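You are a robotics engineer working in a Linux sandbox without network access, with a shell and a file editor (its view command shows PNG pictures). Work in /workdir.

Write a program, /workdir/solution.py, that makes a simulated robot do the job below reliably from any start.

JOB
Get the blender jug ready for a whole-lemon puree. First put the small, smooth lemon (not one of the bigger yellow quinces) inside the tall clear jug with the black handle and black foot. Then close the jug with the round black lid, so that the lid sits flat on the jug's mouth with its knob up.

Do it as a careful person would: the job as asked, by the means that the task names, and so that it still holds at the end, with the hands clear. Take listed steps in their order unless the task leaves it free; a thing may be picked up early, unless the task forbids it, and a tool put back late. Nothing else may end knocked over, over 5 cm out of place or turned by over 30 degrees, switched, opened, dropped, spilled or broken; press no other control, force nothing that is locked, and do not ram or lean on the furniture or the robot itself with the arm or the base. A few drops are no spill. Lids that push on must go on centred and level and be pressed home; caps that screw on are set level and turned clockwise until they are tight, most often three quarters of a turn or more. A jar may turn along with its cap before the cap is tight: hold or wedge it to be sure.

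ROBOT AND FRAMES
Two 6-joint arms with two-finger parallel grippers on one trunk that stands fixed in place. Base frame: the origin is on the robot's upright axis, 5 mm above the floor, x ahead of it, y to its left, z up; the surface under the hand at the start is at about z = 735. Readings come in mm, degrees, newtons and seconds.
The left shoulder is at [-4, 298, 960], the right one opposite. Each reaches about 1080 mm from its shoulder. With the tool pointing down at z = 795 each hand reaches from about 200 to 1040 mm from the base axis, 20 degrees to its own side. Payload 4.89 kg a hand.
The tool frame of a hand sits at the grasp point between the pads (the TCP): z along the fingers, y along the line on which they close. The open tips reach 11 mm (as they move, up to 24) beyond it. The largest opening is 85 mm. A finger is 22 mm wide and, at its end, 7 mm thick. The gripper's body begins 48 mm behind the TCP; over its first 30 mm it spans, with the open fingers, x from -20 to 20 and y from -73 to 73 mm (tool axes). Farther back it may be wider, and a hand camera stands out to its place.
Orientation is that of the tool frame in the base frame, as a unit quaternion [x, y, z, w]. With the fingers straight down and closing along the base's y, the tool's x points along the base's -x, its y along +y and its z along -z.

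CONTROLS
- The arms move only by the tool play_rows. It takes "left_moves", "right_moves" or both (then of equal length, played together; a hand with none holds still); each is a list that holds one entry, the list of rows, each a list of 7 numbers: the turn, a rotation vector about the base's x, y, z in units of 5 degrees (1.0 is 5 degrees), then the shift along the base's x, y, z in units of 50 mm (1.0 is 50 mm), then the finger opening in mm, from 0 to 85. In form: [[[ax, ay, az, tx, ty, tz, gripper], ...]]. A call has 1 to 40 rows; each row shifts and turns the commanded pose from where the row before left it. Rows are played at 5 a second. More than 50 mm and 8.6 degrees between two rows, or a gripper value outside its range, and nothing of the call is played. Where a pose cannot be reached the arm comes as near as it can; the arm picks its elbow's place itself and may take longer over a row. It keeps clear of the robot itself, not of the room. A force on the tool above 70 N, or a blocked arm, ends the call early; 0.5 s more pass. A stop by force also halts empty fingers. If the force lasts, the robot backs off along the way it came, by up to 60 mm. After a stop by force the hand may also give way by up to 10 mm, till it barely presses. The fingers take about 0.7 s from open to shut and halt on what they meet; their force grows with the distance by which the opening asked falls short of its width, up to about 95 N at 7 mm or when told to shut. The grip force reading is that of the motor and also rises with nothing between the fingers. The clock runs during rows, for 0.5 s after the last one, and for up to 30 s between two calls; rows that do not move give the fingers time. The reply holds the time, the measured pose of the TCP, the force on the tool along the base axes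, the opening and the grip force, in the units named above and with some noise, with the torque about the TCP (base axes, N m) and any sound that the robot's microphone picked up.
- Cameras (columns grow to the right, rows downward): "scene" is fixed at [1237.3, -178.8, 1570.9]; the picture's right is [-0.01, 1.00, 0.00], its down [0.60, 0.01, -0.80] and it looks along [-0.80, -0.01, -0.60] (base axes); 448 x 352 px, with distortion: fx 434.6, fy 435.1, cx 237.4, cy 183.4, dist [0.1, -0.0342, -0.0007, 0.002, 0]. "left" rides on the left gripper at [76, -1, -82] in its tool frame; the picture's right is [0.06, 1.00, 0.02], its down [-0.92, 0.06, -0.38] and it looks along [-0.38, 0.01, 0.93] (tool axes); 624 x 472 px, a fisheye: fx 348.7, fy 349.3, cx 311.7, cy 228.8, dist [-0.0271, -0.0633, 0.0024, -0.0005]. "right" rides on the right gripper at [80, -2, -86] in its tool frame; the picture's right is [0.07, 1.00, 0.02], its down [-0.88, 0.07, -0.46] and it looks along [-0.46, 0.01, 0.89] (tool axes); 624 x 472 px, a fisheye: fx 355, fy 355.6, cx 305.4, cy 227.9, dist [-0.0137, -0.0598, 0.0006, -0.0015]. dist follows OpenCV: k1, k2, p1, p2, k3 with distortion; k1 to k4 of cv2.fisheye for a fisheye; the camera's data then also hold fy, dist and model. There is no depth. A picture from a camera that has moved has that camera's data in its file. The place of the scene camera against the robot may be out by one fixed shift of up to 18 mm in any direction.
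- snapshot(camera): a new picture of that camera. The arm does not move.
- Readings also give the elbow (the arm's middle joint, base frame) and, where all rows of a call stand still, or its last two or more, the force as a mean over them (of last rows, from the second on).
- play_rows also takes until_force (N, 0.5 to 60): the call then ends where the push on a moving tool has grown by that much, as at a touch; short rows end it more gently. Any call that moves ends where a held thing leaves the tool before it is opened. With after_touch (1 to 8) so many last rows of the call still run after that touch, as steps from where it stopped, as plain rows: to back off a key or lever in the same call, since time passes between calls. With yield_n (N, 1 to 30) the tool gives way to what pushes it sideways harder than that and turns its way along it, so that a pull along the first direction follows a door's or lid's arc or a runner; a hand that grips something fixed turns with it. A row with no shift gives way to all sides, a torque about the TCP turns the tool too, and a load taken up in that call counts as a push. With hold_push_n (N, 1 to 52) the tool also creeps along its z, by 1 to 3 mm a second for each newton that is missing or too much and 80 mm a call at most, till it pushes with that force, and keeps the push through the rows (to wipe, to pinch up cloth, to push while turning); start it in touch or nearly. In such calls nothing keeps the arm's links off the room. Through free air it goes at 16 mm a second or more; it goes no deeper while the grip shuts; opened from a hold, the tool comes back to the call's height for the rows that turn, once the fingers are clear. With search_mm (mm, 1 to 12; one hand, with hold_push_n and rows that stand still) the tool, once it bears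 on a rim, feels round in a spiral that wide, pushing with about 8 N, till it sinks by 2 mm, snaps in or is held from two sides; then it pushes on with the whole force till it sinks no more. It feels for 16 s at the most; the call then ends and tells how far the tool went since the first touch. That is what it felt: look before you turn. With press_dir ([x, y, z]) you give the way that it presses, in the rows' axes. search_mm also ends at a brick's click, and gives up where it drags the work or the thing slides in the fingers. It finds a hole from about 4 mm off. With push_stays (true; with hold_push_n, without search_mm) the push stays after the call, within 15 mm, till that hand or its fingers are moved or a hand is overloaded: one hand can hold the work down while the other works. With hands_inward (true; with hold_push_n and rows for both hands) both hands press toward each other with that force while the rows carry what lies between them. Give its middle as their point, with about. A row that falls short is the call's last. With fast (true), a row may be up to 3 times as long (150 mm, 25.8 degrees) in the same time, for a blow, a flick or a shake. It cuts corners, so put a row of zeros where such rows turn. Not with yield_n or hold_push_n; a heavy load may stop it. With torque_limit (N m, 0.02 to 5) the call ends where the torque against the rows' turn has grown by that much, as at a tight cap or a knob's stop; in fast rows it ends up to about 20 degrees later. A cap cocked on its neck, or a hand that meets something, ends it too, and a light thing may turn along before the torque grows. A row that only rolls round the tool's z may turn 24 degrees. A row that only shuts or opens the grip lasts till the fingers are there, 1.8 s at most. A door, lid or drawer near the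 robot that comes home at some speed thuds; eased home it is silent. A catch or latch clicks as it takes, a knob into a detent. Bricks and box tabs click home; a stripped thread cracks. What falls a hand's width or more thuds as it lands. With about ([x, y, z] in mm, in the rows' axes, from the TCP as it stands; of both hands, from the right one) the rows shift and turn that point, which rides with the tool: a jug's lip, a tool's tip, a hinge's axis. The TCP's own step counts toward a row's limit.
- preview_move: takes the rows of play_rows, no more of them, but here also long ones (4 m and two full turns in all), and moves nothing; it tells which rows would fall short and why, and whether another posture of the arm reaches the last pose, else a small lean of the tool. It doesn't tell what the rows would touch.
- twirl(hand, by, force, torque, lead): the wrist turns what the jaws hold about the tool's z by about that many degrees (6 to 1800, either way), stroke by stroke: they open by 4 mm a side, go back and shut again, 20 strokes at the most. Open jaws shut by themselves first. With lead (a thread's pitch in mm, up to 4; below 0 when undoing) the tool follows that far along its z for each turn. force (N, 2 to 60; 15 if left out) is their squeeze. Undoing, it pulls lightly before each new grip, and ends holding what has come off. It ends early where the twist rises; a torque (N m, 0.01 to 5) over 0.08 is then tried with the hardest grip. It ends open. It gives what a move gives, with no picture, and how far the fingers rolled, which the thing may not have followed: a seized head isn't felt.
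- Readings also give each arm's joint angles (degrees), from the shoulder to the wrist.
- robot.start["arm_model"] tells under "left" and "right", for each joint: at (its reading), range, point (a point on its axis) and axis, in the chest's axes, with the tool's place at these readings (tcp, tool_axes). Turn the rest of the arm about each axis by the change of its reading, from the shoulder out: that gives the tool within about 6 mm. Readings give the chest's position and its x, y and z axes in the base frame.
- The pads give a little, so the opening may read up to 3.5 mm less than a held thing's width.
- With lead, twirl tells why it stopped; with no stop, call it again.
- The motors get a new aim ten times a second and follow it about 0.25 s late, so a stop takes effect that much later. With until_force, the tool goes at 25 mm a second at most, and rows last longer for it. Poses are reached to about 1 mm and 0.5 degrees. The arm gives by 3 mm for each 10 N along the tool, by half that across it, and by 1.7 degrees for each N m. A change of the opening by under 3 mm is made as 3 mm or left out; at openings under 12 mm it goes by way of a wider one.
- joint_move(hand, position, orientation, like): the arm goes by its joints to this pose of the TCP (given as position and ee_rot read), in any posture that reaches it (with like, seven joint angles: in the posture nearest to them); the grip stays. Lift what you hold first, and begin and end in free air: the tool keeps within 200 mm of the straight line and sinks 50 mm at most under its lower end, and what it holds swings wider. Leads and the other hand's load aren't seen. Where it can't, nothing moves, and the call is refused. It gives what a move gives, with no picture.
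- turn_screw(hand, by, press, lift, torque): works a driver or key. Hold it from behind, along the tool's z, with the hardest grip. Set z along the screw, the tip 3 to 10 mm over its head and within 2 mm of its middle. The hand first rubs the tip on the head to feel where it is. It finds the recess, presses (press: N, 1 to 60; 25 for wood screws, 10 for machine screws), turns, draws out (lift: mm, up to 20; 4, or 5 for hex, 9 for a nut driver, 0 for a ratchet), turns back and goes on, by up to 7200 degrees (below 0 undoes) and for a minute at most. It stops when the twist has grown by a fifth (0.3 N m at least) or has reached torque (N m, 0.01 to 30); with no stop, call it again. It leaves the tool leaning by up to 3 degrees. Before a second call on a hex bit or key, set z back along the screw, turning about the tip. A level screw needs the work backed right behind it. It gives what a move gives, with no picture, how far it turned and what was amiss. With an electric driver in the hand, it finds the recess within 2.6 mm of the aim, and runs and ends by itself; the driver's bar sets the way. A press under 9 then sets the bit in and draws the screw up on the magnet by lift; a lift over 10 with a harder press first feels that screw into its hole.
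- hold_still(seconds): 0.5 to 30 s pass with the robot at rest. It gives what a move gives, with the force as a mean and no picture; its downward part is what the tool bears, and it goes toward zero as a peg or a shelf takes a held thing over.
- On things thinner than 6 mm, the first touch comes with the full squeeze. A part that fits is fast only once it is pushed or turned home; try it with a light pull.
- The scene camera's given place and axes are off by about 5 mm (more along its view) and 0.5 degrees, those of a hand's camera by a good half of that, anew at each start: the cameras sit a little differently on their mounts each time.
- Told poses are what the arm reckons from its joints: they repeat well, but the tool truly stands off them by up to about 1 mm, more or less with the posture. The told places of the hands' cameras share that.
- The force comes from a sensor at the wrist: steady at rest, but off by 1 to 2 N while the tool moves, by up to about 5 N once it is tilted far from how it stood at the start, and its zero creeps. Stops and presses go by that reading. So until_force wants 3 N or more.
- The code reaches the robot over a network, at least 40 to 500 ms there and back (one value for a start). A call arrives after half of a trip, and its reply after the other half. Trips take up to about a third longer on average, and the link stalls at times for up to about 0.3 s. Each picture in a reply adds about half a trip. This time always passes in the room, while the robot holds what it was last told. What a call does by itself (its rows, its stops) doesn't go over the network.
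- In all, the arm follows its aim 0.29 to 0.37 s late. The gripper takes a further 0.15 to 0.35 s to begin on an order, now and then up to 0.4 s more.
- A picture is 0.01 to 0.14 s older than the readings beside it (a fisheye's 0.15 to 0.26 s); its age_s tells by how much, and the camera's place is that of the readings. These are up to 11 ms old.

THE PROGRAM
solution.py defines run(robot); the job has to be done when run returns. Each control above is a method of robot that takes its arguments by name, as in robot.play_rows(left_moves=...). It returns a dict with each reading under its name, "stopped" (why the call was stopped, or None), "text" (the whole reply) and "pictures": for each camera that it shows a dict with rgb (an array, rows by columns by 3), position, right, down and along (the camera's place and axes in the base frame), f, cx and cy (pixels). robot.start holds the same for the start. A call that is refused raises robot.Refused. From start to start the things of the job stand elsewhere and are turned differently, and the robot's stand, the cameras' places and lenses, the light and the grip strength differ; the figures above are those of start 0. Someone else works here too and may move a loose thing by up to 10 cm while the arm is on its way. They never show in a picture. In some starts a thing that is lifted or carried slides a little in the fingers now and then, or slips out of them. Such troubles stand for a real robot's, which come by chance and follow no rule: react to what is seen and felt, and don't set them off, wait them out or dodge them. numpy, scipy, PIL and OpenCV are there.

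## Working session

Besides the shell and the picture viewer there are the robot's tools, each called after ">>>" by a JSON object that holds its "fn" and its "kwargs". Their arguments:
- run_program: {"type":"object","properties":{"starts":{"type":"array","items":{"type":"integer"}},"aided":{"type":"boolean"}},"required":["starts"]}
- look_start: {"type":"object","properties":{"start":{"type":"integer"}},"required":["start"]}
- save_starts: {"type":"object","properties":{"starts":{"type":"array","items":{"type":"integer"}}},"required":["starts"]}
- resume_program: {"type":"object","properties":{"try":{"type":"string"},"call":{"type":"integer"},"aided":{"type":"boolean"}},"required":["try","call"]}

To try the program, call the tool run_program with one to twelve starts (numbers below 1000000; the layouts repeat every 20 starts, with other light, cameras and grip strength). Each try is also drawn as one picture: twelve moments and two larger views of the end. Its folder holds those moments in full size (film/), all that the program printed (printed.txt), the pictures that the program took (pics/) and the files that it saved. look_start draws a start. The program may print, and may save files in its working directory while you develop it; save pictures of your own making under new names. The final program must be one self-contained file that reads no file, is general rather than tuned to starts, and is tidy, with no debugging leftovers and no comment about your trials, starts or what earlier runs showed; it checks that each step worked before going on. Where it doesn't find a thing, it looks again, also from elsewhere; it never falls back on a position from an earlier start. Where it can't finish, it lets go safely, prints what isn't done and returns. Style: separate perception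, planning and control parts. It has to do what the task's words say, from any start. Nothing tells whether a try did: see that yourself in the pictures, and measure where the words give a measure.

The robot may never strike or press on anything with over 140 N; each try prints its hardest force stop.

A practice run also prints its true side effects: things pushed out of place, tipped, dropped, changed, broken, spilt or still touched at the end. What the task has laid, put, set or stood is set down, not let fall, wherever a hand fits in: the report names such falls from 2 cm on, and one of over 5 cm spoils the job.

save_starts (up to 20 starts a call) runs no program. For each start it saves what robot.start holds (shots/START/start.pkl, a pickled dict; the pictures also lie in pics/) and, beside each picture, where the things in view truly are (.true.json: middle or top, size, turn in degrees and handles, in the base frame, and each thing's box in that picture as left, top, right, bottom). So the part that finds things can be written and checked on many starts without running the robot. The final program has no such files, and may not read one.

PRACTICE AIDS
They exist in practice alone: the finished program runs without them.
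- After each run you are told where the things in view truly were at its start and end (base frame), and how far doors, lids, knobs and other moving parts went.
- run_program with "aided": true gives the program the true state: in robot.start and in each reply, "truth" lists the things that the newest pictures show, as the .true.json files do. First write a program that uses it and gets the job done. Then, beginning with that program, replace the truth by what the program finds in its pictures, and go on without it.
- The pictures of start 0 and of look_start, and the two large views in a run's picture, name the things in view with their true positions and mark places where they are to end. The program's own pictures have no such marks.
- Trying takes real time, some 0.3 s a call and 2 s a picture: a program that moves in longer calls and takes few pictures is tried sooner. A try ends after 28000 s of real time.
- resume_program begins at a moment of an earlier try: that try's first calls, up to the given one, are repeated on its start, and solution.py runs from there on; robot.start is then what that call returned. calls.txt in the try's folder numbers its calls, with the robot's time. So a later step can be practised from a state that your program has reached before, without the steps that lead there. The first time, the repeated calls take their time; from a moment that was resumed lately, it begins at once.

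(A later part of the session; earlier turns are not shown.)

```bash
cd /workdir && ls && ls runs/047_start221 runs/047_start221/pics | head -120 && cat runs/047_start221/printed.txt
```

```text
build.sh
dev
pics
runs
shots
solution.py
src
start0
v
runs/047_start221:
calls.txt
film
film.png
pics
printed.txt
solution.py

runs/047_start221/pics:
000_left.json
000_left.png
000_right.json
000_right.png
000_scene.json
000_scene.png
002_left.json
002_left.png
005_left.json
005_left.png
007_right.json
007_right.png
010_right.json
010_right.png
014_left.json
014_left.png
017_left.json
017_left.png
021_right.json
021_right.png
024_right.json
024_right.png
026_right.json
026_right.png
030_right.json
030_right.png
033_right.json
033_right.png
035_right.json
035_right.png
038_right.json
038_right.png
045_right.json
045_right.png
046_left.json
046_left.png
057_left.json
057_left.png
060_left.json
060_left.png
063_right.json
063_right.png
065_right.json
065_right.png
068_right.json
068_right.png
070_left.json
070_left.png
074_left.json
074_left.png
076_left.json
076_left.png
080_left.json
080_left.png
082_left.json
082_left.png
085_left.json
085_left.png
087_left.json
087_left.png
090_right.json
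090_right.png
093_left.json
093_left.png
098_left.json
098_left.png
109_left.json
109_left.png
111_left.json
111_left.png
113_left.json
113_left.png
115_left.json
115_left.png
118_right.json
118_right.png
120_right.json
120_right.png
122_right.json
122_right.png
124_right.json
124_right.png
128_left.json
128_left.png
130_left.json
130_left.png
132_left.json
132_left.png
135_left.json
135_left.png
137_right.json
137_right.png
141_left.json
141_left.png
147_left.json
147_left.png
150_left.json
150_left.png
152_right.json
152_right.png
154_right.json
154_right.png
158_left.json
158_left.png
160_left.json
160_left.png
162_left.json
162_left.png
164_left.json
164_left.png
167_right.json
Trouble: the left hand has lost what it held.
Trouble: the finger tips did not come down beside the knob.
Trouble: the fingers missed the knob.
Trouble: the fingers missed the knob.
Trouble: the fingers missed the knob.
Trouble: the finger tips did not come down beside the knob.
Trouble: the fingers missed the knob.
Trouble: the fingers missed the knob.
Trouble: the fingers missed the knob.
Trouble: the fingers missed the knob.
Not done: the lemon is in the jug, but the lid is not seated.
```

```bash
cd /workdir && cat src/a_head.py src/c_planning.py
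```

```text
"""Put the lemon into the blender jug, then close the jug with its lid.

Lengths are in mm, angles in degrees and forces in N, all in the base frame
unless a name or a docstring says otherwise.
"""
from dataclasses import dataclass, field, replace
from functools import cached_property

import cv2
import numpy as np
from scipy import ndimage
from scipy.optimize import least_squares
from scipy.spatial import cKDTree
from scipy.spatial.transform import Rotation

HANDS = ("left", "right")
SIDE = {"left": 1, "right": -1}
OTHER = {"left": "right", "right": "left"}
UP = np.array([0.0, 0.0, 1.0])
FULL_OPENING = 85.0

# Proportions of the blender, in lid radii. They say where to start looking and feeling.
LID_EDGE_HEIGHT = 0.24   # the lid's edge above its underside
LID_HEIGHT = 0.53        # the knob's top above the underside
LID_PLUG_DEPTH = 0.165   # the part that enters the mouth
KNOB_WIDTH = 0.71
MOUTH_RADIUS = 0.94
JUG_HEIGHT = 2.77
FOOT_RADIUS = 0.69
FOOT_HEIGHT = 0.36
HUB_RADIUS = 0.39        # the steel disc in the jug's floor
LEMON_RADIUS = 0.40


def unit(vectors):
    vectors = np.asarray(vectors, float)
    return vectors / np.maximum(np.linalg.norm(vectors, axis=-1, keepdims=True), 1e-9)


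def heading(azimuth):
    """Level unit vector(s) at the given azimuth(s)."""
    angle = np.radians(azimuth)
    return np.stack([np.cos(angle), np.sin(angle), np.zeros_like(angle)], axis=-1)


def azimuth_of(vector):
    return float(np.degrees(np.arctan2(vector[1], vector[0])))


def at_height(point, height):
    return np.array([point[0], point[1], height], float)


def level_distance(a, b):
    return np.linalg.norm((np.asarray(a) - np.asarray(b))[..., :2], axis=-1)


def plane_axes(normal):
    """Two unit vectors (rows) across the normal."""
    first = unit(np.cross([0.0, 1.0, 0.0], normal))
    return np.array([first, np.cross(normal, first)])


def box_points(xs, ys, zs):
    return np.stack(np.meshgrid(xs, ys, zs, indexing="ij"), axis=-1).reshape(-1, 3).astype(float)


@dataclass
class Pose:
    position: np.ndarray
    rotation: Rotation

    @property
    def lean(self):
        """How far the fingers point off straight down."""
        return float(np.degrees(np.arccos(np.clip(-self.rotation.as_matrix()[2, 2], -1, 1))))

    def to_base(self, points):
        return self.position + self.rotation.apply(np.array(points, float))

    def inverse(self):
        return Pose(-self.rotation.inv().apply(self.position), self.rotation.inv())

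    def shifted(self, shift):
        return Pose(self.position + shift, self.rotation)

    def offset(self, tool_shift):
        return Pose(self.to_base(tool_shift), self.rotation)


def tip_reach(opening):
    """How far the finger tips stand out beyond the TCP; they swing on an arc."""
    return float(np.interp(opening, [0, 30, 50, 70, 85], [24, 23.5, 21.5, 17, 11]))


# ----------------------------------------------------------------------------
# Planning
# ----------------------------------------------------------------------------

LEMON_IN_TOOL = np.array([0.0, 0.0, 5.0])
APPROACH = 100.0
HOVER = 120.0


class Chain:
    """One arm's kinematics, to tell what it reaches with room to spare in every joint."""

    def __init__(self, start, hand):
        model = start["arm_model"][hand]
        origin, frame = np.array(start["chest position"], float), np.array(start["chest axes"], float)
        used = np.linalg.norm(model["axis"], axis=1) > 0.5
        self.rest = np.radians(model["at"])[used]
        self.limits = np.radians(np.array(model["range"])[used] + [7, -7]).T
        self.points = origin + np.array(model["point"])[used] @ frame
        self.axes = unit(np.array(model["axis"])[used] @ frame)
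        self.tool = Pose(origin + np.array(model["tcp"]) @ frame,
                         Rotation.from_matrix((np.array(model["tool_axes"]) @ frame).T))
        self.shoulder = self.points[0]

    def forward(self, joints):
        """The tool's pose and the Jacobian, with lengths in units of 300 mm."""
        turn, shift, points, axes = np.eye(3), np.zeros(3), [], []
        steps = Rotation.from_rotvec(self.axes * (joints - self.rest)[:, None]).as_matrix()
        for point, axis, step in zip(self.points, self.axes, steps):
            points.append(turn @ point + shift)
            axes.append(turn @ axis)
            shift, turn = shift + turn @ (point - step @ point), turn @ step
        tool = Pose(turn @ self.tool.position + shift, Rotation.from_matrix(turn) * self.tool.rotation)
        return tool, np.hstack([np.cross(axes, tool.position - points) / 300, axes]).T

    def reaches(self, *poses):
        joints = self.rest
        for pose in poses:
            for _ in range(40):
                tool, jacobian = self.forward(joints)
                error = np.r_[(pose.position - tool.position) / 300,
                              (pose.rotation * tool.rotation.inv()).as_rotvec()]
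                if np.linalg.norm(error) < 2e-3:
                    break
                step = np.linalg.solve(jacobian.T @ jacobian + 1e-3 * np.eye(len(joints)), jacobian.T @ error)
                joints = np.clip(joints + step / max(1, np.abs(step).max() / 0.3), *self.limits)
            else:
                return False
        return True


def tool_rotation(azimuth=180.0, lean=0.0):
    """Fingers down and closing along a level line, the camera toward the azimuth, the wrist leaning that way."""
    return Rotation.from_euler("ZY", [azimuth - 180, 180 - lean], degrees=True)


def poses_between(start, end, step):
    """Even steps to the end pose that never wind the wrist past half a turn."""
    rest = tool_rotation()
    first, last = ((pose.rotation * rest.inv()).as_rotvec() for pose in (start, end))
    shift = end.position - start.position
    count = int(np.ceil(max(np.linalg.norm(shift) / step, np.degrees(np.linalg.norm(last - first)) / 8, 1)))
    return [Pose(start.position + share * shift, Rotation.from_rotvec(first + share * (last - first)) * rest)
            for share in np.arange(1, count + 1) / count]


def homeward(chain, point):
    return azimuth_of(chain.shoulder - point)


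def raised(chain, pose, height):
    """The pose lifted to that height at least, and drawn in toward the shoulder where reach demands."""
    high = Pose(at_height(pose.position, max(height, pose.position[2])), pose.rotation)
    inward = heading(homeward(chain, pose.position))
    return next((near for near in (high.shifted(pull * inward) for pull in range(0, 300, 15))
                 if chain.reaches(near)), high)


def route(chain, start, end, safe_height):
    """Waypoints to the end pose; longer ways lead over everything that stands on the worktop."""
    far = level_distance(start.position, end.position) > 135
    height = safe_height if far else min(safe_height, max(start.position[2], end.position[2]))
    return [raised(chain, start, height), raised(chain, end, height), end]


def poses_over(chain, target, offsets, least_height):
    """Poses at the offsets (tool axes) from a target, as upright as the arm's reach allows.

    They stand farther back where they would be under the least height. There are none out of reach.
    """
    for lean in range(0, 49, 4):
        poses = [Pose(target, tool_rotation(homeward(chain, target), lean)).offset(shift) for shift in offsets]
        lacking = max(least_height - min(pose.position[2] for pose in poses), 0)
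        poses = [pose.offset([0, 0, -lacking / np.cos(np.radians(lean))]) for pose in poses]
        if chain.reaches(*poses):
            return poses
    return []


def pose_down_on(chain, point):
    """The most upright pose in which the arm comes straight down on a point, or None."""
    for lean in range(0, 21, 4):
        pose = Pose(point, tool_rotation(homeward(chain, point), lean))
        if chain.reaches(pose.shifted(HOVER * UP), pose):
            return pose
    return None


def pose_aside(chain, hand, things, height):
    """A pose over the worktop, out of the other hand's way to the things, with the first of them in view."""
    side = SIDE[hand]
    place = np.array([things[0][0] - 40, side * (max(side * thing[1] for thing in things) + 310), height])
    _, across, down = things[0] - place
    roll = Rotation.from_euler("x", np.arctan2(across, -down) / 2)
    return raised(chain, Pose(place, roll * tool_rotation()), height)


def hand_parts(opening, closed):
    """Points (tool frame) on the fingers, open and closed, and on the rest of the hand."""
    tip, parts = tip_reach(closed), []
    for side in (-1, 1):
        pads = box_points([-11, 0, 11], side * np.linspace(closed / 2, opening / 2 + 8, 3), tip - np.arange(0, 41, 8))
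        links = box_points([-17, 0, 17], side * np.linspace(20, 72, 5), np.arange(-30, -80, -12))
        parts += [pads, links]
    camera = box_points(np.arange(35, 96, 12), [-18, 0, 18], [-68, -85, -102])
    plug = box_points([-40, -55, -70], [-18, 0, 18], [-75, -90, -105])
    wrist = np.vstack([45 * heading(np.arange(0.0, 360.0, 45.0)) - back * UP for back in range(80, 260, 25)])
    return parts + [camera, plug, wrist]


def jug_points(mouth, worktop):
    rim, _ = mouth.outline(mouth.centre, 48)
    return np.vstack([rim - drop * UP for drop in np.arange(0, mouth.centre[2] - worktop, 10)])


def clearest_grasp(chain, poses, parts, obstacles, floor):
    """The reachable grasp whose hand keeps clearest of the obstacles on its way in, or None."""
    tree = cKDTree(obstacles)
    swept = [np.vstack([part - back * UP for back in (0, 20, 45, 90)]) for part in parts]

    def cost(pose):
        total = 0.0
        for part in swept:
            points = pose.to_base(part)
            gaps = np.minimum(tree.query(points, distance_upper_bound=40)[0], 40)
            total += np.exp(-gaps.min() / 8) + 3 * np.mean(np.exp(-gaps / 8)) + max(floor - points[:, 2].min(), 0)
        camera_side, _, fingers = pose.rotation.as_matrix().T
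        twist = 1 - unit(camera_side[:2]) @ heading(homeward(chain, pose.position))[:2]
        return total + 0.1 * twist + 0.5 * (1 + fingers[2])

    for pose in sorted(poses, key=cost):
        unwound = (pose.rotation * tool_rotation().inv()).magnitude() < np.radians(150)
        if unwound and chain.reaches(pose.offset([0, 0, -APPROACH]), pose):
            return pose
    return None


def lemon_opening(lemon):
    return min(FULL_OPENING, 2 * lemon.radius + 13)


def plan_lemon_grasp(chain, lemon, obstacles, worktop):
    poses = [Pose(lemon.centre + abs(lean) / 15 * UP, tool_rotation(azimuth, lean)).offset(-LEMON_IN_TOOL)
             for azimuth in range(0, 360, 6) for lean in (0, 16, 32, -32)]
    parts = hand_parts(lemon_opening(lemon), 2 * lemon.radius - 5)
    return clearest_grasp(chain, poses, parts, obstacles, worktop + 4)


def knob_opening(lid):
    return min(FULL_OPENING, KNOB_WIDTH * lid.radius + 18)


def knob_top(lid):
    return lid.centre + (LID_HEIGHT - LID_EDGE_HEIGHT) * lid.radius * lid.normal


def levelling(disc):
    """The rotation that makes a disc level."""
    return Rotation.from_rotvec(unit(np.cross(disc.normal, UP)) * np.radians(disc.tilt))


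def plan_lid_grasp(chain, lid, least_lean, obstacles, worktop):
    """The hand leans on the knob at least as much as it must over the jug."""
    poses = [Pose(knob_top(lid), levelling(lid).inv() * tool_rotation(azimuth, lean))
             for azimuth in range(0, 360, 10) for lean in np.arange(least_lean, 25, 8)]
    parts = hand_parts(knob_opening(lid), KNOB_WIDTH * lid.radius)
    return clearest_grasp(chain, poses, parts, obstacles, worktop)


def seated_lid(mouth, lid):
    """Where the lid's edge is when the lid sits on the mouth."""
    return Disc(mouth.centre + (LID_EDGE_HEIGHT - LID_PLUG_DEPTH) * lid.radius * UP, lid.radius)


def entry_depth(mouth, opening, lean):
    """How far below the rim the TCP may go before the finger links or the camera near the glass."""
    room = mouth.radius - 4.5 - opening / 2
    links = np.interp(room, [12, 22, 31, 37, 42], [0, 12, 21, 27, 40])
    camera = 68 * np.cos(np.radians(lean)) - 95 * np.sin(np.radians(lean)) - 14
    return float(min(links, camera))


def handover_poses(giver, height):
    """The giver's and the taker's pose on the lemon: they face each other, their closing lines crossed."""
    side, place = SIDE[giver], np.array([640.0, 0.0, height])
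    rotations = tool_rotation(-90 * side, -66), Rotation.from_euler("x", 66 * side, degrees=True) * tool_rotation()
    return [Pose(place, rotation).offset(-LEMON_IN_TOOL) for rotation in rotations]


def sits_flat(lid, mouth):
    seat = seated_lid(mouth, lid)
    return lid.tilt < 2.5 and level_distance(lid.centre, seat.centre) < 7 and abs(lid.centre - seat.centre)[2] < 5
```

```bash
cd /workdir && cat src/d_control.py
```

```text
# ----------------------------------------------------------------------------
# Control
# ----------------------------------------------------------------------------

SQUEEZED_WIDTH = 0.835   # the share of its width at which fruit is held well, yet not bruised
LEAST_GRIP = 6.0
GRIP_STEP = 3.1          # the least change that the jaws make


class Trouble(Exception):
    """A step did not work out."""


def require(value, complaint):
    if not value:
        raise Trouble(complaint)
    return value


@dataclass
class Load:
    """What a hand holds: the pose at which it can be set down, and the opening that lets it go."""
    rest: Pose
    release: float


class Arm:
    """One arm with its gripper and camera. Both arms share the latest readings."""

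    def __init__(self, robot, readings, hand):
        self.robot, self.readings, self.hand = robot, readings, hand
        self.chain = Chain(robot.start, hand)
        self.grip = FULL_OPENING
        self.mount = np.zeros(3)
        self.way_out = None
        self.load = None

    def reading(self, name):
        return np.array(self.readings[f"{self.hand}_{name}"], float)

    @property
    def pose(self):
        return Pose(self.reading("position"), Rotation.from_quat(self.reading("ee_rot")))

    @property
    def opening(self):
        return float(self.reading("opening"))

    def grips(self):
        return self.opening > 25 and self.reading("finger_force") > 2

    def shoot(self):
        return Shot(self.robot.snapshot(camera=self.hand)["pictures"][self.hand], self.pose, self.opening)

    def look(self):
        return self.shoot().view(self.mount)

    def play(self, poses, **options):
        """Play one row for each pose. Returns why that was stopped, or None."""
        rows = [[*((after.rotation * before.rotation.inv()).as_rotvec(degrees=True) / 5).tolist(),
                 *((after.position - before.position) / 50).tolist(), float(self.grip)]
                for before, after in zip([self.pose, *poses], poses)]
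        for first in range(0, len(rows), 40):
            try:
                reply = self.robot.play_rows(**{f"{self.hand}_moves": [rows[first:first + 40]]}, **options)
            except self.robot.Refused as refusal:
                raise Trouble(f"a move was refused: {refusal}") from refusal
            self.readings.update(reply)
            self.check_load()
            if reply["stopped"]:
                return reply["stopped"]
        return None

    def short_of(self, pose):
        return float(np.linalg.norm(self.pose.position - pose.position))

    def move(self, *waypoints, step=None):
        """Go through free air and come to rest."""
        for remaining in (waypoints, waypoints[-1:]):
            poses = [self.pose]
            for waypoint in remaining:
                poses += poses_between(poses[-1], waypoint, step or (25.0 if self.load else 45.0))
            stopped = self.play(poses[1:] + poses[-1:] * 2)
            lifted_off = stopped and "left the tool" in stopped and not self.load
            require(not stopped or lifted_off, f"the {self.hand} arm was {stopped}")
            if self.short_of(waypoints[-1]) < 3:
                return
            require(np.linalg.norm(self.reading("contact_force")) < 15, f"something holds the {self.hand} hand back")
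        require(self.short_of(waypoints[-1]) < 8, f"the {self.hand} arm fell short of its aim")

    def feel_toward(self, pose, force):
        """Go slowly until something pushes back. Returns whether it did."""
        self.way_out = self.way_out or self.pose
        return self.play(poses_between(self.pose, pose, 5.0), until_force=force) is not None

    def withdraw(self):
        """Go back to where the hand began to feel its way."""
        if self.way_out:
            self.move(self.way_out, step=12.0)
        self.way_out = None

    def press_down(self, force, **options):
        """Press, then ease off again. Given search_mm, the tool first feels round for a seat."""
        self.play([self.pose] * 8, hold_push_n=force, press_dir=[0, 0, -1], **options)
        self.play([self.pose.shifted(0.25 * force * UP)] * 3)

        self.grip = float(np.clip(opening, 0, FULL_OPENING))
        self.play([self.pose] * 3)

    def grip_gently(self, width):
        """Close on a fruit of about that width in one even stroke, and farther only if it hardly resists."""
        self.set_grip(min(self.grip, SQUEEZED_WIDTH * width))
        if self.reading("finger_force") < LEAST_GRIP:
            self.set_grip(self.grip - GRIP_STEP)

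    def check_load(self):
        """Take up the slack if the load has slid in the fingers. It is lost if they meet nothing."""
        if self.load and not self.grips():
            load, self.load = self.load, None
            self.set_grip(self.grip - GRIP_STEP)
            require(self.grips(), f"the {self.hand} hand has lost what it held")
            self.load = load

    def release(self, opening):
        self.load = None
        self.set_grip(opening)
```

```bash
cd /workdir && cat src/e_task.py
```

```text
# ----------------------------------------------------------------------------
# The job
# ----------------------------------------------------------------------------

ATTEMPTS = 10
CLUTTER_HEIGHT = 4.8   # in lid radii: an empty hand this high over the worktop clears its bottles
LOAD_DEPTH = 45.0      # how much lower than the hand a load hangs
BULGE = 1.07           # how much wider a held lemon is across the grip
# Where each hand looks from (ahead, and to its own side); one set after the other.
SURVEY_STATIONS = (((340, 200), (620, 260)),
                   ((420, 520), (660, 400), (580, 170), (300, 230)))
# Where the tool stands, in its own axes, from a thing that it measures.
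MOUTH_VIEWS = ((-38, -35, -140), (-38, 35, -140))
FRUIT_VIEWS = ((10, 90, -320), (10, -90, -320), (-100, 0, -320))
LID_VIEWS = ((20, -60, -310), (20, 60, -310))
SEATED_LID_VIEWS = ((0, -45, -120), (0, 45, -120))


class Job:
    def __init__(self, robot):
        readings = dict(robot.start)
        self.arms = {hand: Arm(robot, readings, hand) for hand in HANDS}
        self.survey_height = max(arm.pose.position[2] for arm in self.arms.values())
        self.safe_height = self.survey_height
        self.first_shots = {hand: Shot(robot.start["pictures"][hand], arm.pose, arm.opening)
                            for hand, arm in self.arms.items()}
        self.surveys = 0
        self.views = []
        self.not_lemons = []
        self.worktop = self.mouth = self.lemon = self.lid = None
        self.lid_rest = self.lid_in_tool = None

    def persist(self, step):
        """Try a step until it has worked, with a new look round after each trouble."""
        for attempt in range(ATTEMPTS):
            try:
                if attempt or not self.views:
                    self.back_off()
                    self.survey()
                step()
                return True
            except Trouble as trouble:
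                print(f"Trouble: {trouble}.")
        return False

    def finish(self):
        """Set down whatever is still held, and leave the hands open and high up."""
        for _ in range(3):
            try:
                self.back_off()
                if self.laden_arm():
                    self.set_down(self.laden_arm())
                for arm in self.arms.values():
                    self.park(arm)
                return
            except Trouble as trouble:
                print(f"Trouble: {trouble}.")

    # Getting about

    def other(self, arm):
        return self.arms[OTHER[arm.hand]]

    def laden_arm(self):
        return next((arm for arm in self.arms.values() if arm.load), None)

    def choose_arm(self, *points):
        """The arm that best reaches the points, the first above all. The other one makes room."""
        def drawback(arm):
            return ([pose_down_on(arm.chain, point) is None for point in points],
                    level_distance(arm.chain.shoulder, points[0]))
        arm = min(self.arms.values(), key=drawback)
        self.park(self.other(arm))
        return arm

    def travel(self, arm, pose):
        arm.move(*route(arm.chain, arm.pose, pose, self.safe_height))

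    def park(self, arm):
        """Go to the arm's own side. A load stays over the worktop."""
        ahead = max(self.mouth.centre[0], 500.0) if arm.load else 380.0
        pose = raised(arm.chain, Pose(np.array([ahead, 480.0 * SIDE[arm.hand], 0.0]), tool_rotation()),
                      self.safe_height + 30)
        if arm.short_of(pose) > 10:
            self.travel(arm, pose)

    def back_off(self):
        for arm in self.arms.values():
            arm.withdraw()
        for arm in self.arms.values():
            if arm.load or SIDE[arm.hand] * arm.pose.position[1] < 80:
                self.park(arm)
            if not arm.load and arm.grip < FULL_OPENING:
                arm.set_grip(FULL_OPENING)

    def set_down(self, arm):
        if not arm.chain.reaches(arm.load.rest):
            arm = self.hand_over(arm)
        self.park(self.other(arm))
        self.travel(arm, arm.load.rest.offset([0, 0, -APPROACH]))
        arm.feel_toward(arm.load.rest.offset([0, 0, 8]), 4)
        arm.release(arm.load.release)
        arm.withdraw()

    # Looking

    def survey(self):
        """Look over the worktop. The lid, being plainest, gives its height and the blender's size."""
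        self.views = []
        for arm in (arm for arm in self.arms.values() if not arm.load):
            shots = []
            for ahead, aside in SURVEY_STATIONS[self.surveys % len(SURVEY_STATIONS)]:
                station = Pose(np.array([ahead, SIDE[arm.hand] * aside, 0.0]), tool_rotation())
                self.travel(arm, raised(arm.chain, station, self.survey_height))
                shots.append(arm.shoot())
            if arm.hand in self.first_shots:
                shots.append(self.first_shots.pop(arm.hand))
                arm.mount = mount_error(shots)
            self.views += [shot.view(arm.mount) for shot in shots]
        self.surveys += 1
        if self.laden_arm():
            return
        lid = find_lid(self.views, self.survey_height - np.arange(640, 300, -20))
        if self.lid is None:
            self.lid = require(lid, "the lid is not in sight")
            self.worktop = lid.centre[2] - LID_EDGE_HEIGHT * lid.radius
            self.safe_height = self.worktop + CLUTTER_HEIGHT * lid.radius + LOAD_DEPTH
        elif lid and abs(lid.radius / self.lid.radius - 1) < 0.12:
            self.lid = replace(lid, radius=self.lid.radius)

    def look_over(self, arm, point, offsets):
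        """Views of a point from above; none if it is too far off."""
        views = []
        for pose in poses_over(arm.chain, point, offsets, self.safe_height - LOAD_DEPTH):
            self.travel(arm, pose)
            views.append(arm.look())
            if arm.load:
                self.hide_lemon(arm, views[-1])
        return views

    def measure_mouth(self, arm, guess):
        """The jug's mouth near the guess, seen from right above, and these views; else None."""
        for _ in range(3):
            views = self.look_over(arm, guess.centre, MOUTH_VIEWS)
            if not views:
                break
            near = track_mouth(views, guess, self.worktop)
            if level_distance(near.centre, guess.centre) < 20:
                mouth = measure_disc(views, near, GLASS_EDGE, 25.0)
                return (mouth, views) if is_mouth(views, mouth, self.worktop, self.lid.radius) else None
            if near.support < 0.35:
                break
            guess = near
        return None

    def locate_jug(self, arm=None):
        """Measure the jug's mouth anew. Returns whether the lemon lies in the jug."""
        height = self.worktop + JUG_HEIGHT * self.lid.radius
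        guesses = [Disc(at_height(foot, height), MOUTH_RADIUS * self.lid.radius)
                   for foot, _ in find_jug_feet(self.views, self.worktop, self.lid.radius, worktop_plan())]
        for guess in ([self.mouth] if self.mouth else []) + guesses:
            found = self.measure_mouth(arm or self.choose_arm(guess.centre), guess)
            if found:
                self.mouth, views = found
                return holds_lemon(views, self.mouth, self.worktop)
        raise Trouble("the jug is not in sight")

    def jug_foot(self):
        return at_height(self.mouth.centre, self.worktop + FOOT_HEIGHT * self.lid.radius)

    def watch_jug(self, watcher, *keep_clear):
        """Post the free hand beside the jug, which the laden one will hardly see. Returns its view."""
        self.travel(watcher, pose_aside(watcher.chain, watcher.hand, [self.jug_foot(), *keep_clear], self.safe_height))
        return watcher.look()

    def check_jug(self, watcher, reference):
        require(looks_unchanged(reference, watcher.look(), self.jug_foot(), self.mouth.radius), "the jug has moved")

    def locate_lemon(self):
        """Find the lemon. Returns the arm that is to take it, and that arm's views of it."""
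        radius = LEMON_RADIUS * self.mouth.radius / MOUTH_RADIUS
        guesses = likely_lemons(self.views, self.worktop, radius, worktop_plan())
        guesses.sort(key=lambda ball: sum(level_distance(ball.centre, place) < 40 for place in self.not_lemons))
        for _ in range(7):
            guess = require(guesses, "the lemon is not in sight").pop(0)
            arm = self.choose_arm(guess.centre, self.mouth.centre)
            views = self.look_over(arm, guess.centre, FRUIT_VIEWS)
            fruit = likely_lemons(views, self.worktop, radius, local_plan(guess.centre, 170.0)) if views else []
            for near in fruit[:1]:
                self.lemon = measure_ball(views, near, PEEL_EDGE, 25.0)
                if level_distance(near.centre, guess.centre) > 50:
                    guesses.insert(0, near)
                elif lemon_doubt(views, self.lemon, self.worktop, radius) < 0.85:
                    return arm, views
            self.not_lemons.append(guess.centre)
        raise Trouble("the lemon is not in sight")

    def measure_lid(self, arm):
        for _ in range(3):
            guess = Disc(self.lid.centre, self.lid.radius)
            views = self.look_over(arm, guess.centre, SEATED_LID_VIEWS if self.covers_mouth(guess) else LID_VIEWS)
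            require(views, "the lid is too far off to look at")
            near = track_disc(views[-1], guess, LID_EDGE, 130.0)
            lid = fit_outline(measure_disc(views, near, LID_EDGE, 25.0), views, LID_EDGE,
                              [10, 10, 10, 3, 0.15, 0.15], (8.0, 4.0, 2.0))
            require(is_lid(views, lid), "the lid is no longer where it was")
            self.lid = lid
            if level_distance(lid.centre, guess.centre) < 35:
                return
        raise Trouble("the lid keeps moving")

    def covers_mouth(self, lid):
        return np.linalg.norm(lid.centre - self.mouth.centre) < lid.radius

    def lemon_in_hand(self, arm, view):
        """The lemon as it sits between the fingers, or None."""
        seen = track_ball(view, Ball(arm.pose.to_base(LEMON_IN_TOOL), self.lemon.radius), 18.0)
        return seen if seen.support > 0.55 and looks_yellow(view, seen) else None

    def hide_lemon(self, arm, view):
        held = require(self.lemon_in_hand(arm, view), "the lemon is not to be seen in the fingers")
        view.hide(held.outline(view.position)[0])

    # The lemon

    def fill_jug(self):
        if self.locate_jug():
            return
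        arm = self.laden_arm() or self.take_lemon()
        if not pose_down_on(arm.chain, self.mouth.centre):
            arm = self.hand_over(arm)
        self.park(self.other(arm))
        self.lower_lemon(arm)
        require(self.locate_jug(arm), "the lemon is not in the jug")

    def take_lemon(self):
        arm, views = self.locate_lemon()
        lemon = self.lemon
        obstacles = np.vstack([clutter_points(views + best_views(self.views, lemon, 3), lemon, self.worktop),
                               jug_points(self.mouth, self.worktop)])
        grasp = require(plan_lemon_grasp(arm.chain, lemon, obstacles, self.worktop), "the lemon is out of reach")
        arm.set_grip(lemon_opening(lemon))
        self.travel(arm, grasp.offset([0, 0, -APPROACH]))
        seen = track_ball(arm.look(), lemon, 20.0)
        require(seen.support > 0.45 and np.linalg.norm(seen.centre - lemon.centre) < 10, "the lemon has moved")
        grasp = grasp.shifted(seen.centre - lemon.centre)
        arm.feel_toward(grasp, 6)
        require(arm.short_of(grasp) < 8, "something is in the fingers' way")
        require(self.lemon_in_hand(arm, arm.look()), "the lemon is not between the fingers")
        arm.grip_gently(2 * lemon.radius)
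        if not arm.grips():
            arm.release(lemon_opening(lemon))
            raise Trouble("the fingers missed the lemon")
        arm.load = Load(arm.pose, lemon_opening(lemon))
        before = arm.look()
        arm.move(arm.pose.offset([0, 0, -30]), step=6.0)
        if leaves_came_along(before, arm.look()):
            arm.feel_toward(arm.load.rest, 4)
            arm.release(arm.load.release)
            raise Trouble("a twig was caught with the lemon")
        arm.withdraw()
        return arm

    def hand_over(self, giver):
        """Pass the lemon to the other hand, which is returned."""
        taker, load = self.other(giver), giver.load
        offered, taking = handover_poses(giver.hand, self.safe_height + 20)
        self.park(taker)
        self.travel(giver, offered)
        taker.set_grip(load.release)
        self.travel(taker, taking.offset([0, 0, -APPROACH]))
        views = [giver.look(), taker.look()]
        held = require(self.lemon_in_hand(giver, views[0]), "the lemon is not to be seen in the fingers")
        taking = Pose(refine_ball(views, held).centre, taking.rotation).offset(-LEMON_IN_TOOL)
        taker.feel_toward(taking, 6)
        require(taker.short_of(taking) < 8, "the other hand did not get round the lemon")
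        width = BULGE * 2 * held.radius
        taker.grip_gently(width)
        if not taker.grips():
            taker.release(load.release)
            raise Trouble("the other hand missed the lemon")
        giver.release(load.release)
        taker.load, taker.way_out = load, None
        giver.way_out = giver.pose.offset([0, 0, -APPROACH])
        taker.grip_gently(width)
        giver.withdraw()
        return taker

    def lower_lemon(self, arm):
        """Take the lemon as deep into the mouth as the hand fits, and let go there."""
        self.locate_jug(arm)
        reference = self.watch_jug(self.other(arm))
        at_rim = require(pose_down_on(arm.chain, self.mouth.centre), "the jug is out of reach")
        self.travel(arm, at_rim.shifted(60 * UP))
        self.check_jug(self.other(arm), reference)
        opening = arm.opening + 10
        if arm.feel_toward(at_rim.shifted(-entry_depth(self.mouth, opening, at_rim.lean) * UP), 4):
            require(arm.pose.position[2] < self.mouth.centre[2], "the lemon met something over the jug's mouth")
            arm.move(arm.pose.shifted(10 * UP))
        self.check_jug(self.other(arm), reference)
        arm.release(opening)
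        if self.lemon_in_hand(arm, arm.look()):
            arm.move(at_rim.shifted(10 * UP), step=8.0)
            arm.set_grip(FULL_OPENING)
        arm.withdraw()

    # The lid

    def close_jug(self):
        arm = self.laden_arm() or self.choose_arm(self.lid.centre, self.mouth.centre)
        watcher, reference = self.other(arm), None
        if not arm.load:
            self.measure_lid(arm)
            if sits_flat(self.lid, self.mouth):
                return
            if not self.covers_mouth(self.lid):
                require(self.locate_jug(arm), "the lemon is not in the jug")
                reference = self.watch_jug(watcher, self.lid.centre)
            self.take_lid(arm)
        if reference is None:
            self.park(arm)
            require(self.locate_jug(watcher), "the lemon is not in the jug")
            reference = self.watch_jug(watcher)
        self.seat_lid(arm, reference)
        self.measure_lid(arm)
        require(sits_flat(self.lid, self.mouth), "the lid does not sit flat")

    def follow_lid(self, arm, tolerance):
        """Look at the lid under the hand. Returns how far it lies from where it was thought to be."""
        expected, self.lid = self.lid, track_disc(arm.look(), self.lid, LID_EDGE, 20.0)
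        shift = self.lid.centre - expected.centre
        require(self.lid.support > 0.5 and np.linalg.norm(shift) < tolerance, "the lid has moved")
        return shift

    def take_lid(self, arm):
        """Feel for the lid's face beside the knob, so that the pads cover the whole knob, and grip it."""
        lid = self.lid
        knob_width = KNOB_WIDTH * lid.radius
        lean = require(pose_down_on(arm.chain, self.mouth.centre), "the jug is out of reach").lean
        grasp = require(plan_lid_grasp(arm.chain, lid, lean, jug_points(self.mouth, self.worktop), self.worktop),
                        "the lid is out of reach")
        arm.set_grip(knob_opening(lid))
        self.travel(arm, grasp.shifted(50 * lid.normal))
        grasp = grasp.shifted(self.follow_lid(arm, 12))
        arm.move(grasp.shifted(35 * lid.normal))
        touched = arm.feel_toward(grasp.shifted(-12 * lid.normal), 4)
        require(touched and arm.short_of(grasp) < 12, "the finger tips did not come down beside the knob")
        closing_swing = tip_reach(knob_width) - tip_reach(arm.opening)
        arm.move(arm.pose.shifted((closing_swing + 1.5) * lid.normal))
        self.follow_lid(arm, 6)
        if not self.covers_mouth(lid):
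            self.lid_rest = arm.pose
        arm.set_grip(knob_width)
        arm.set_grip(0)
        if not arm.grips() or abs(arm.opening - knob_width) > 12:
            arm.release(knob_opening(lid))
            raise Trouble("the fingers missed the knob")
        arm.load = Load(self.lid_rest, knob_opening(lid))
        self.lid_in_tool = self.lid.moved(arm.pose.inverse())
        arm.withdraw()

    def seating_pose(self, arm):
        """See how the lid sits in the fingers now. Returns the tool's pose that would seat it."""
        view = arm.look()
        held = fit_tilted_lid([view], self.lid_in_tool.moved(arm.pose))
        require(is_lid([view], held), "the lid is not to be seen in the fingers")
        self.lid_in_tool = held.moved(arm.pose.inverse())
        centred = Pose(seated_lid(self.mouth, self.lid).centre, levelling(held) * arm.pose.rotation)
        return centred.offset(-self.lid_in_tool.centre)

    def seat_lid(self, arm, reference):
        rotation = tool_rotation(homeward(arm.chain, self.mouth.centre), arm.load.rest.lean)
        self.travel(arm, Pose(self.mouth.centre + 90 * UP, rotation))
        self.lid = seated_lid(self.mouth, self.lid)
        arm.move(self.seating_pose(arm).shifted(28 * UP), step=12.0)
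        self.check_jug(self.other(arm), reference)
        seat = self.seating_pose(arm)
        arm.move(seat.shifted(22 * UP), step=5.0)
        require(arm.feel_toward(seat.shifted(-8 * UP), 5), "the lid met no jug")
        if arm.short_of(seat) > 5:
            arm.press_down(20, search_mm=8)
        else:
            arm.press_down(20)
        require(arm.pose.position[2] < seat.position[2] + 7, "the lid did not go into the mouth")
        arm.release(arm.load.release)
        arm.withdraw()


def run(robot):
    job = Job(robot)
    filled = job.persist(job.fill_jug)
    closed = filled and job.persist(job.close_jug)
    job.finish()
    if closed:
        print("Done: the lemon is in the jug and the lid sits flat on its mouth.")
    elif filled:
        print("Not done: the lemon is in the jug, but the lid is not seated.")
    else:
        print("Not done: the lemon is not in the jug, and the jug is not closed.")
```

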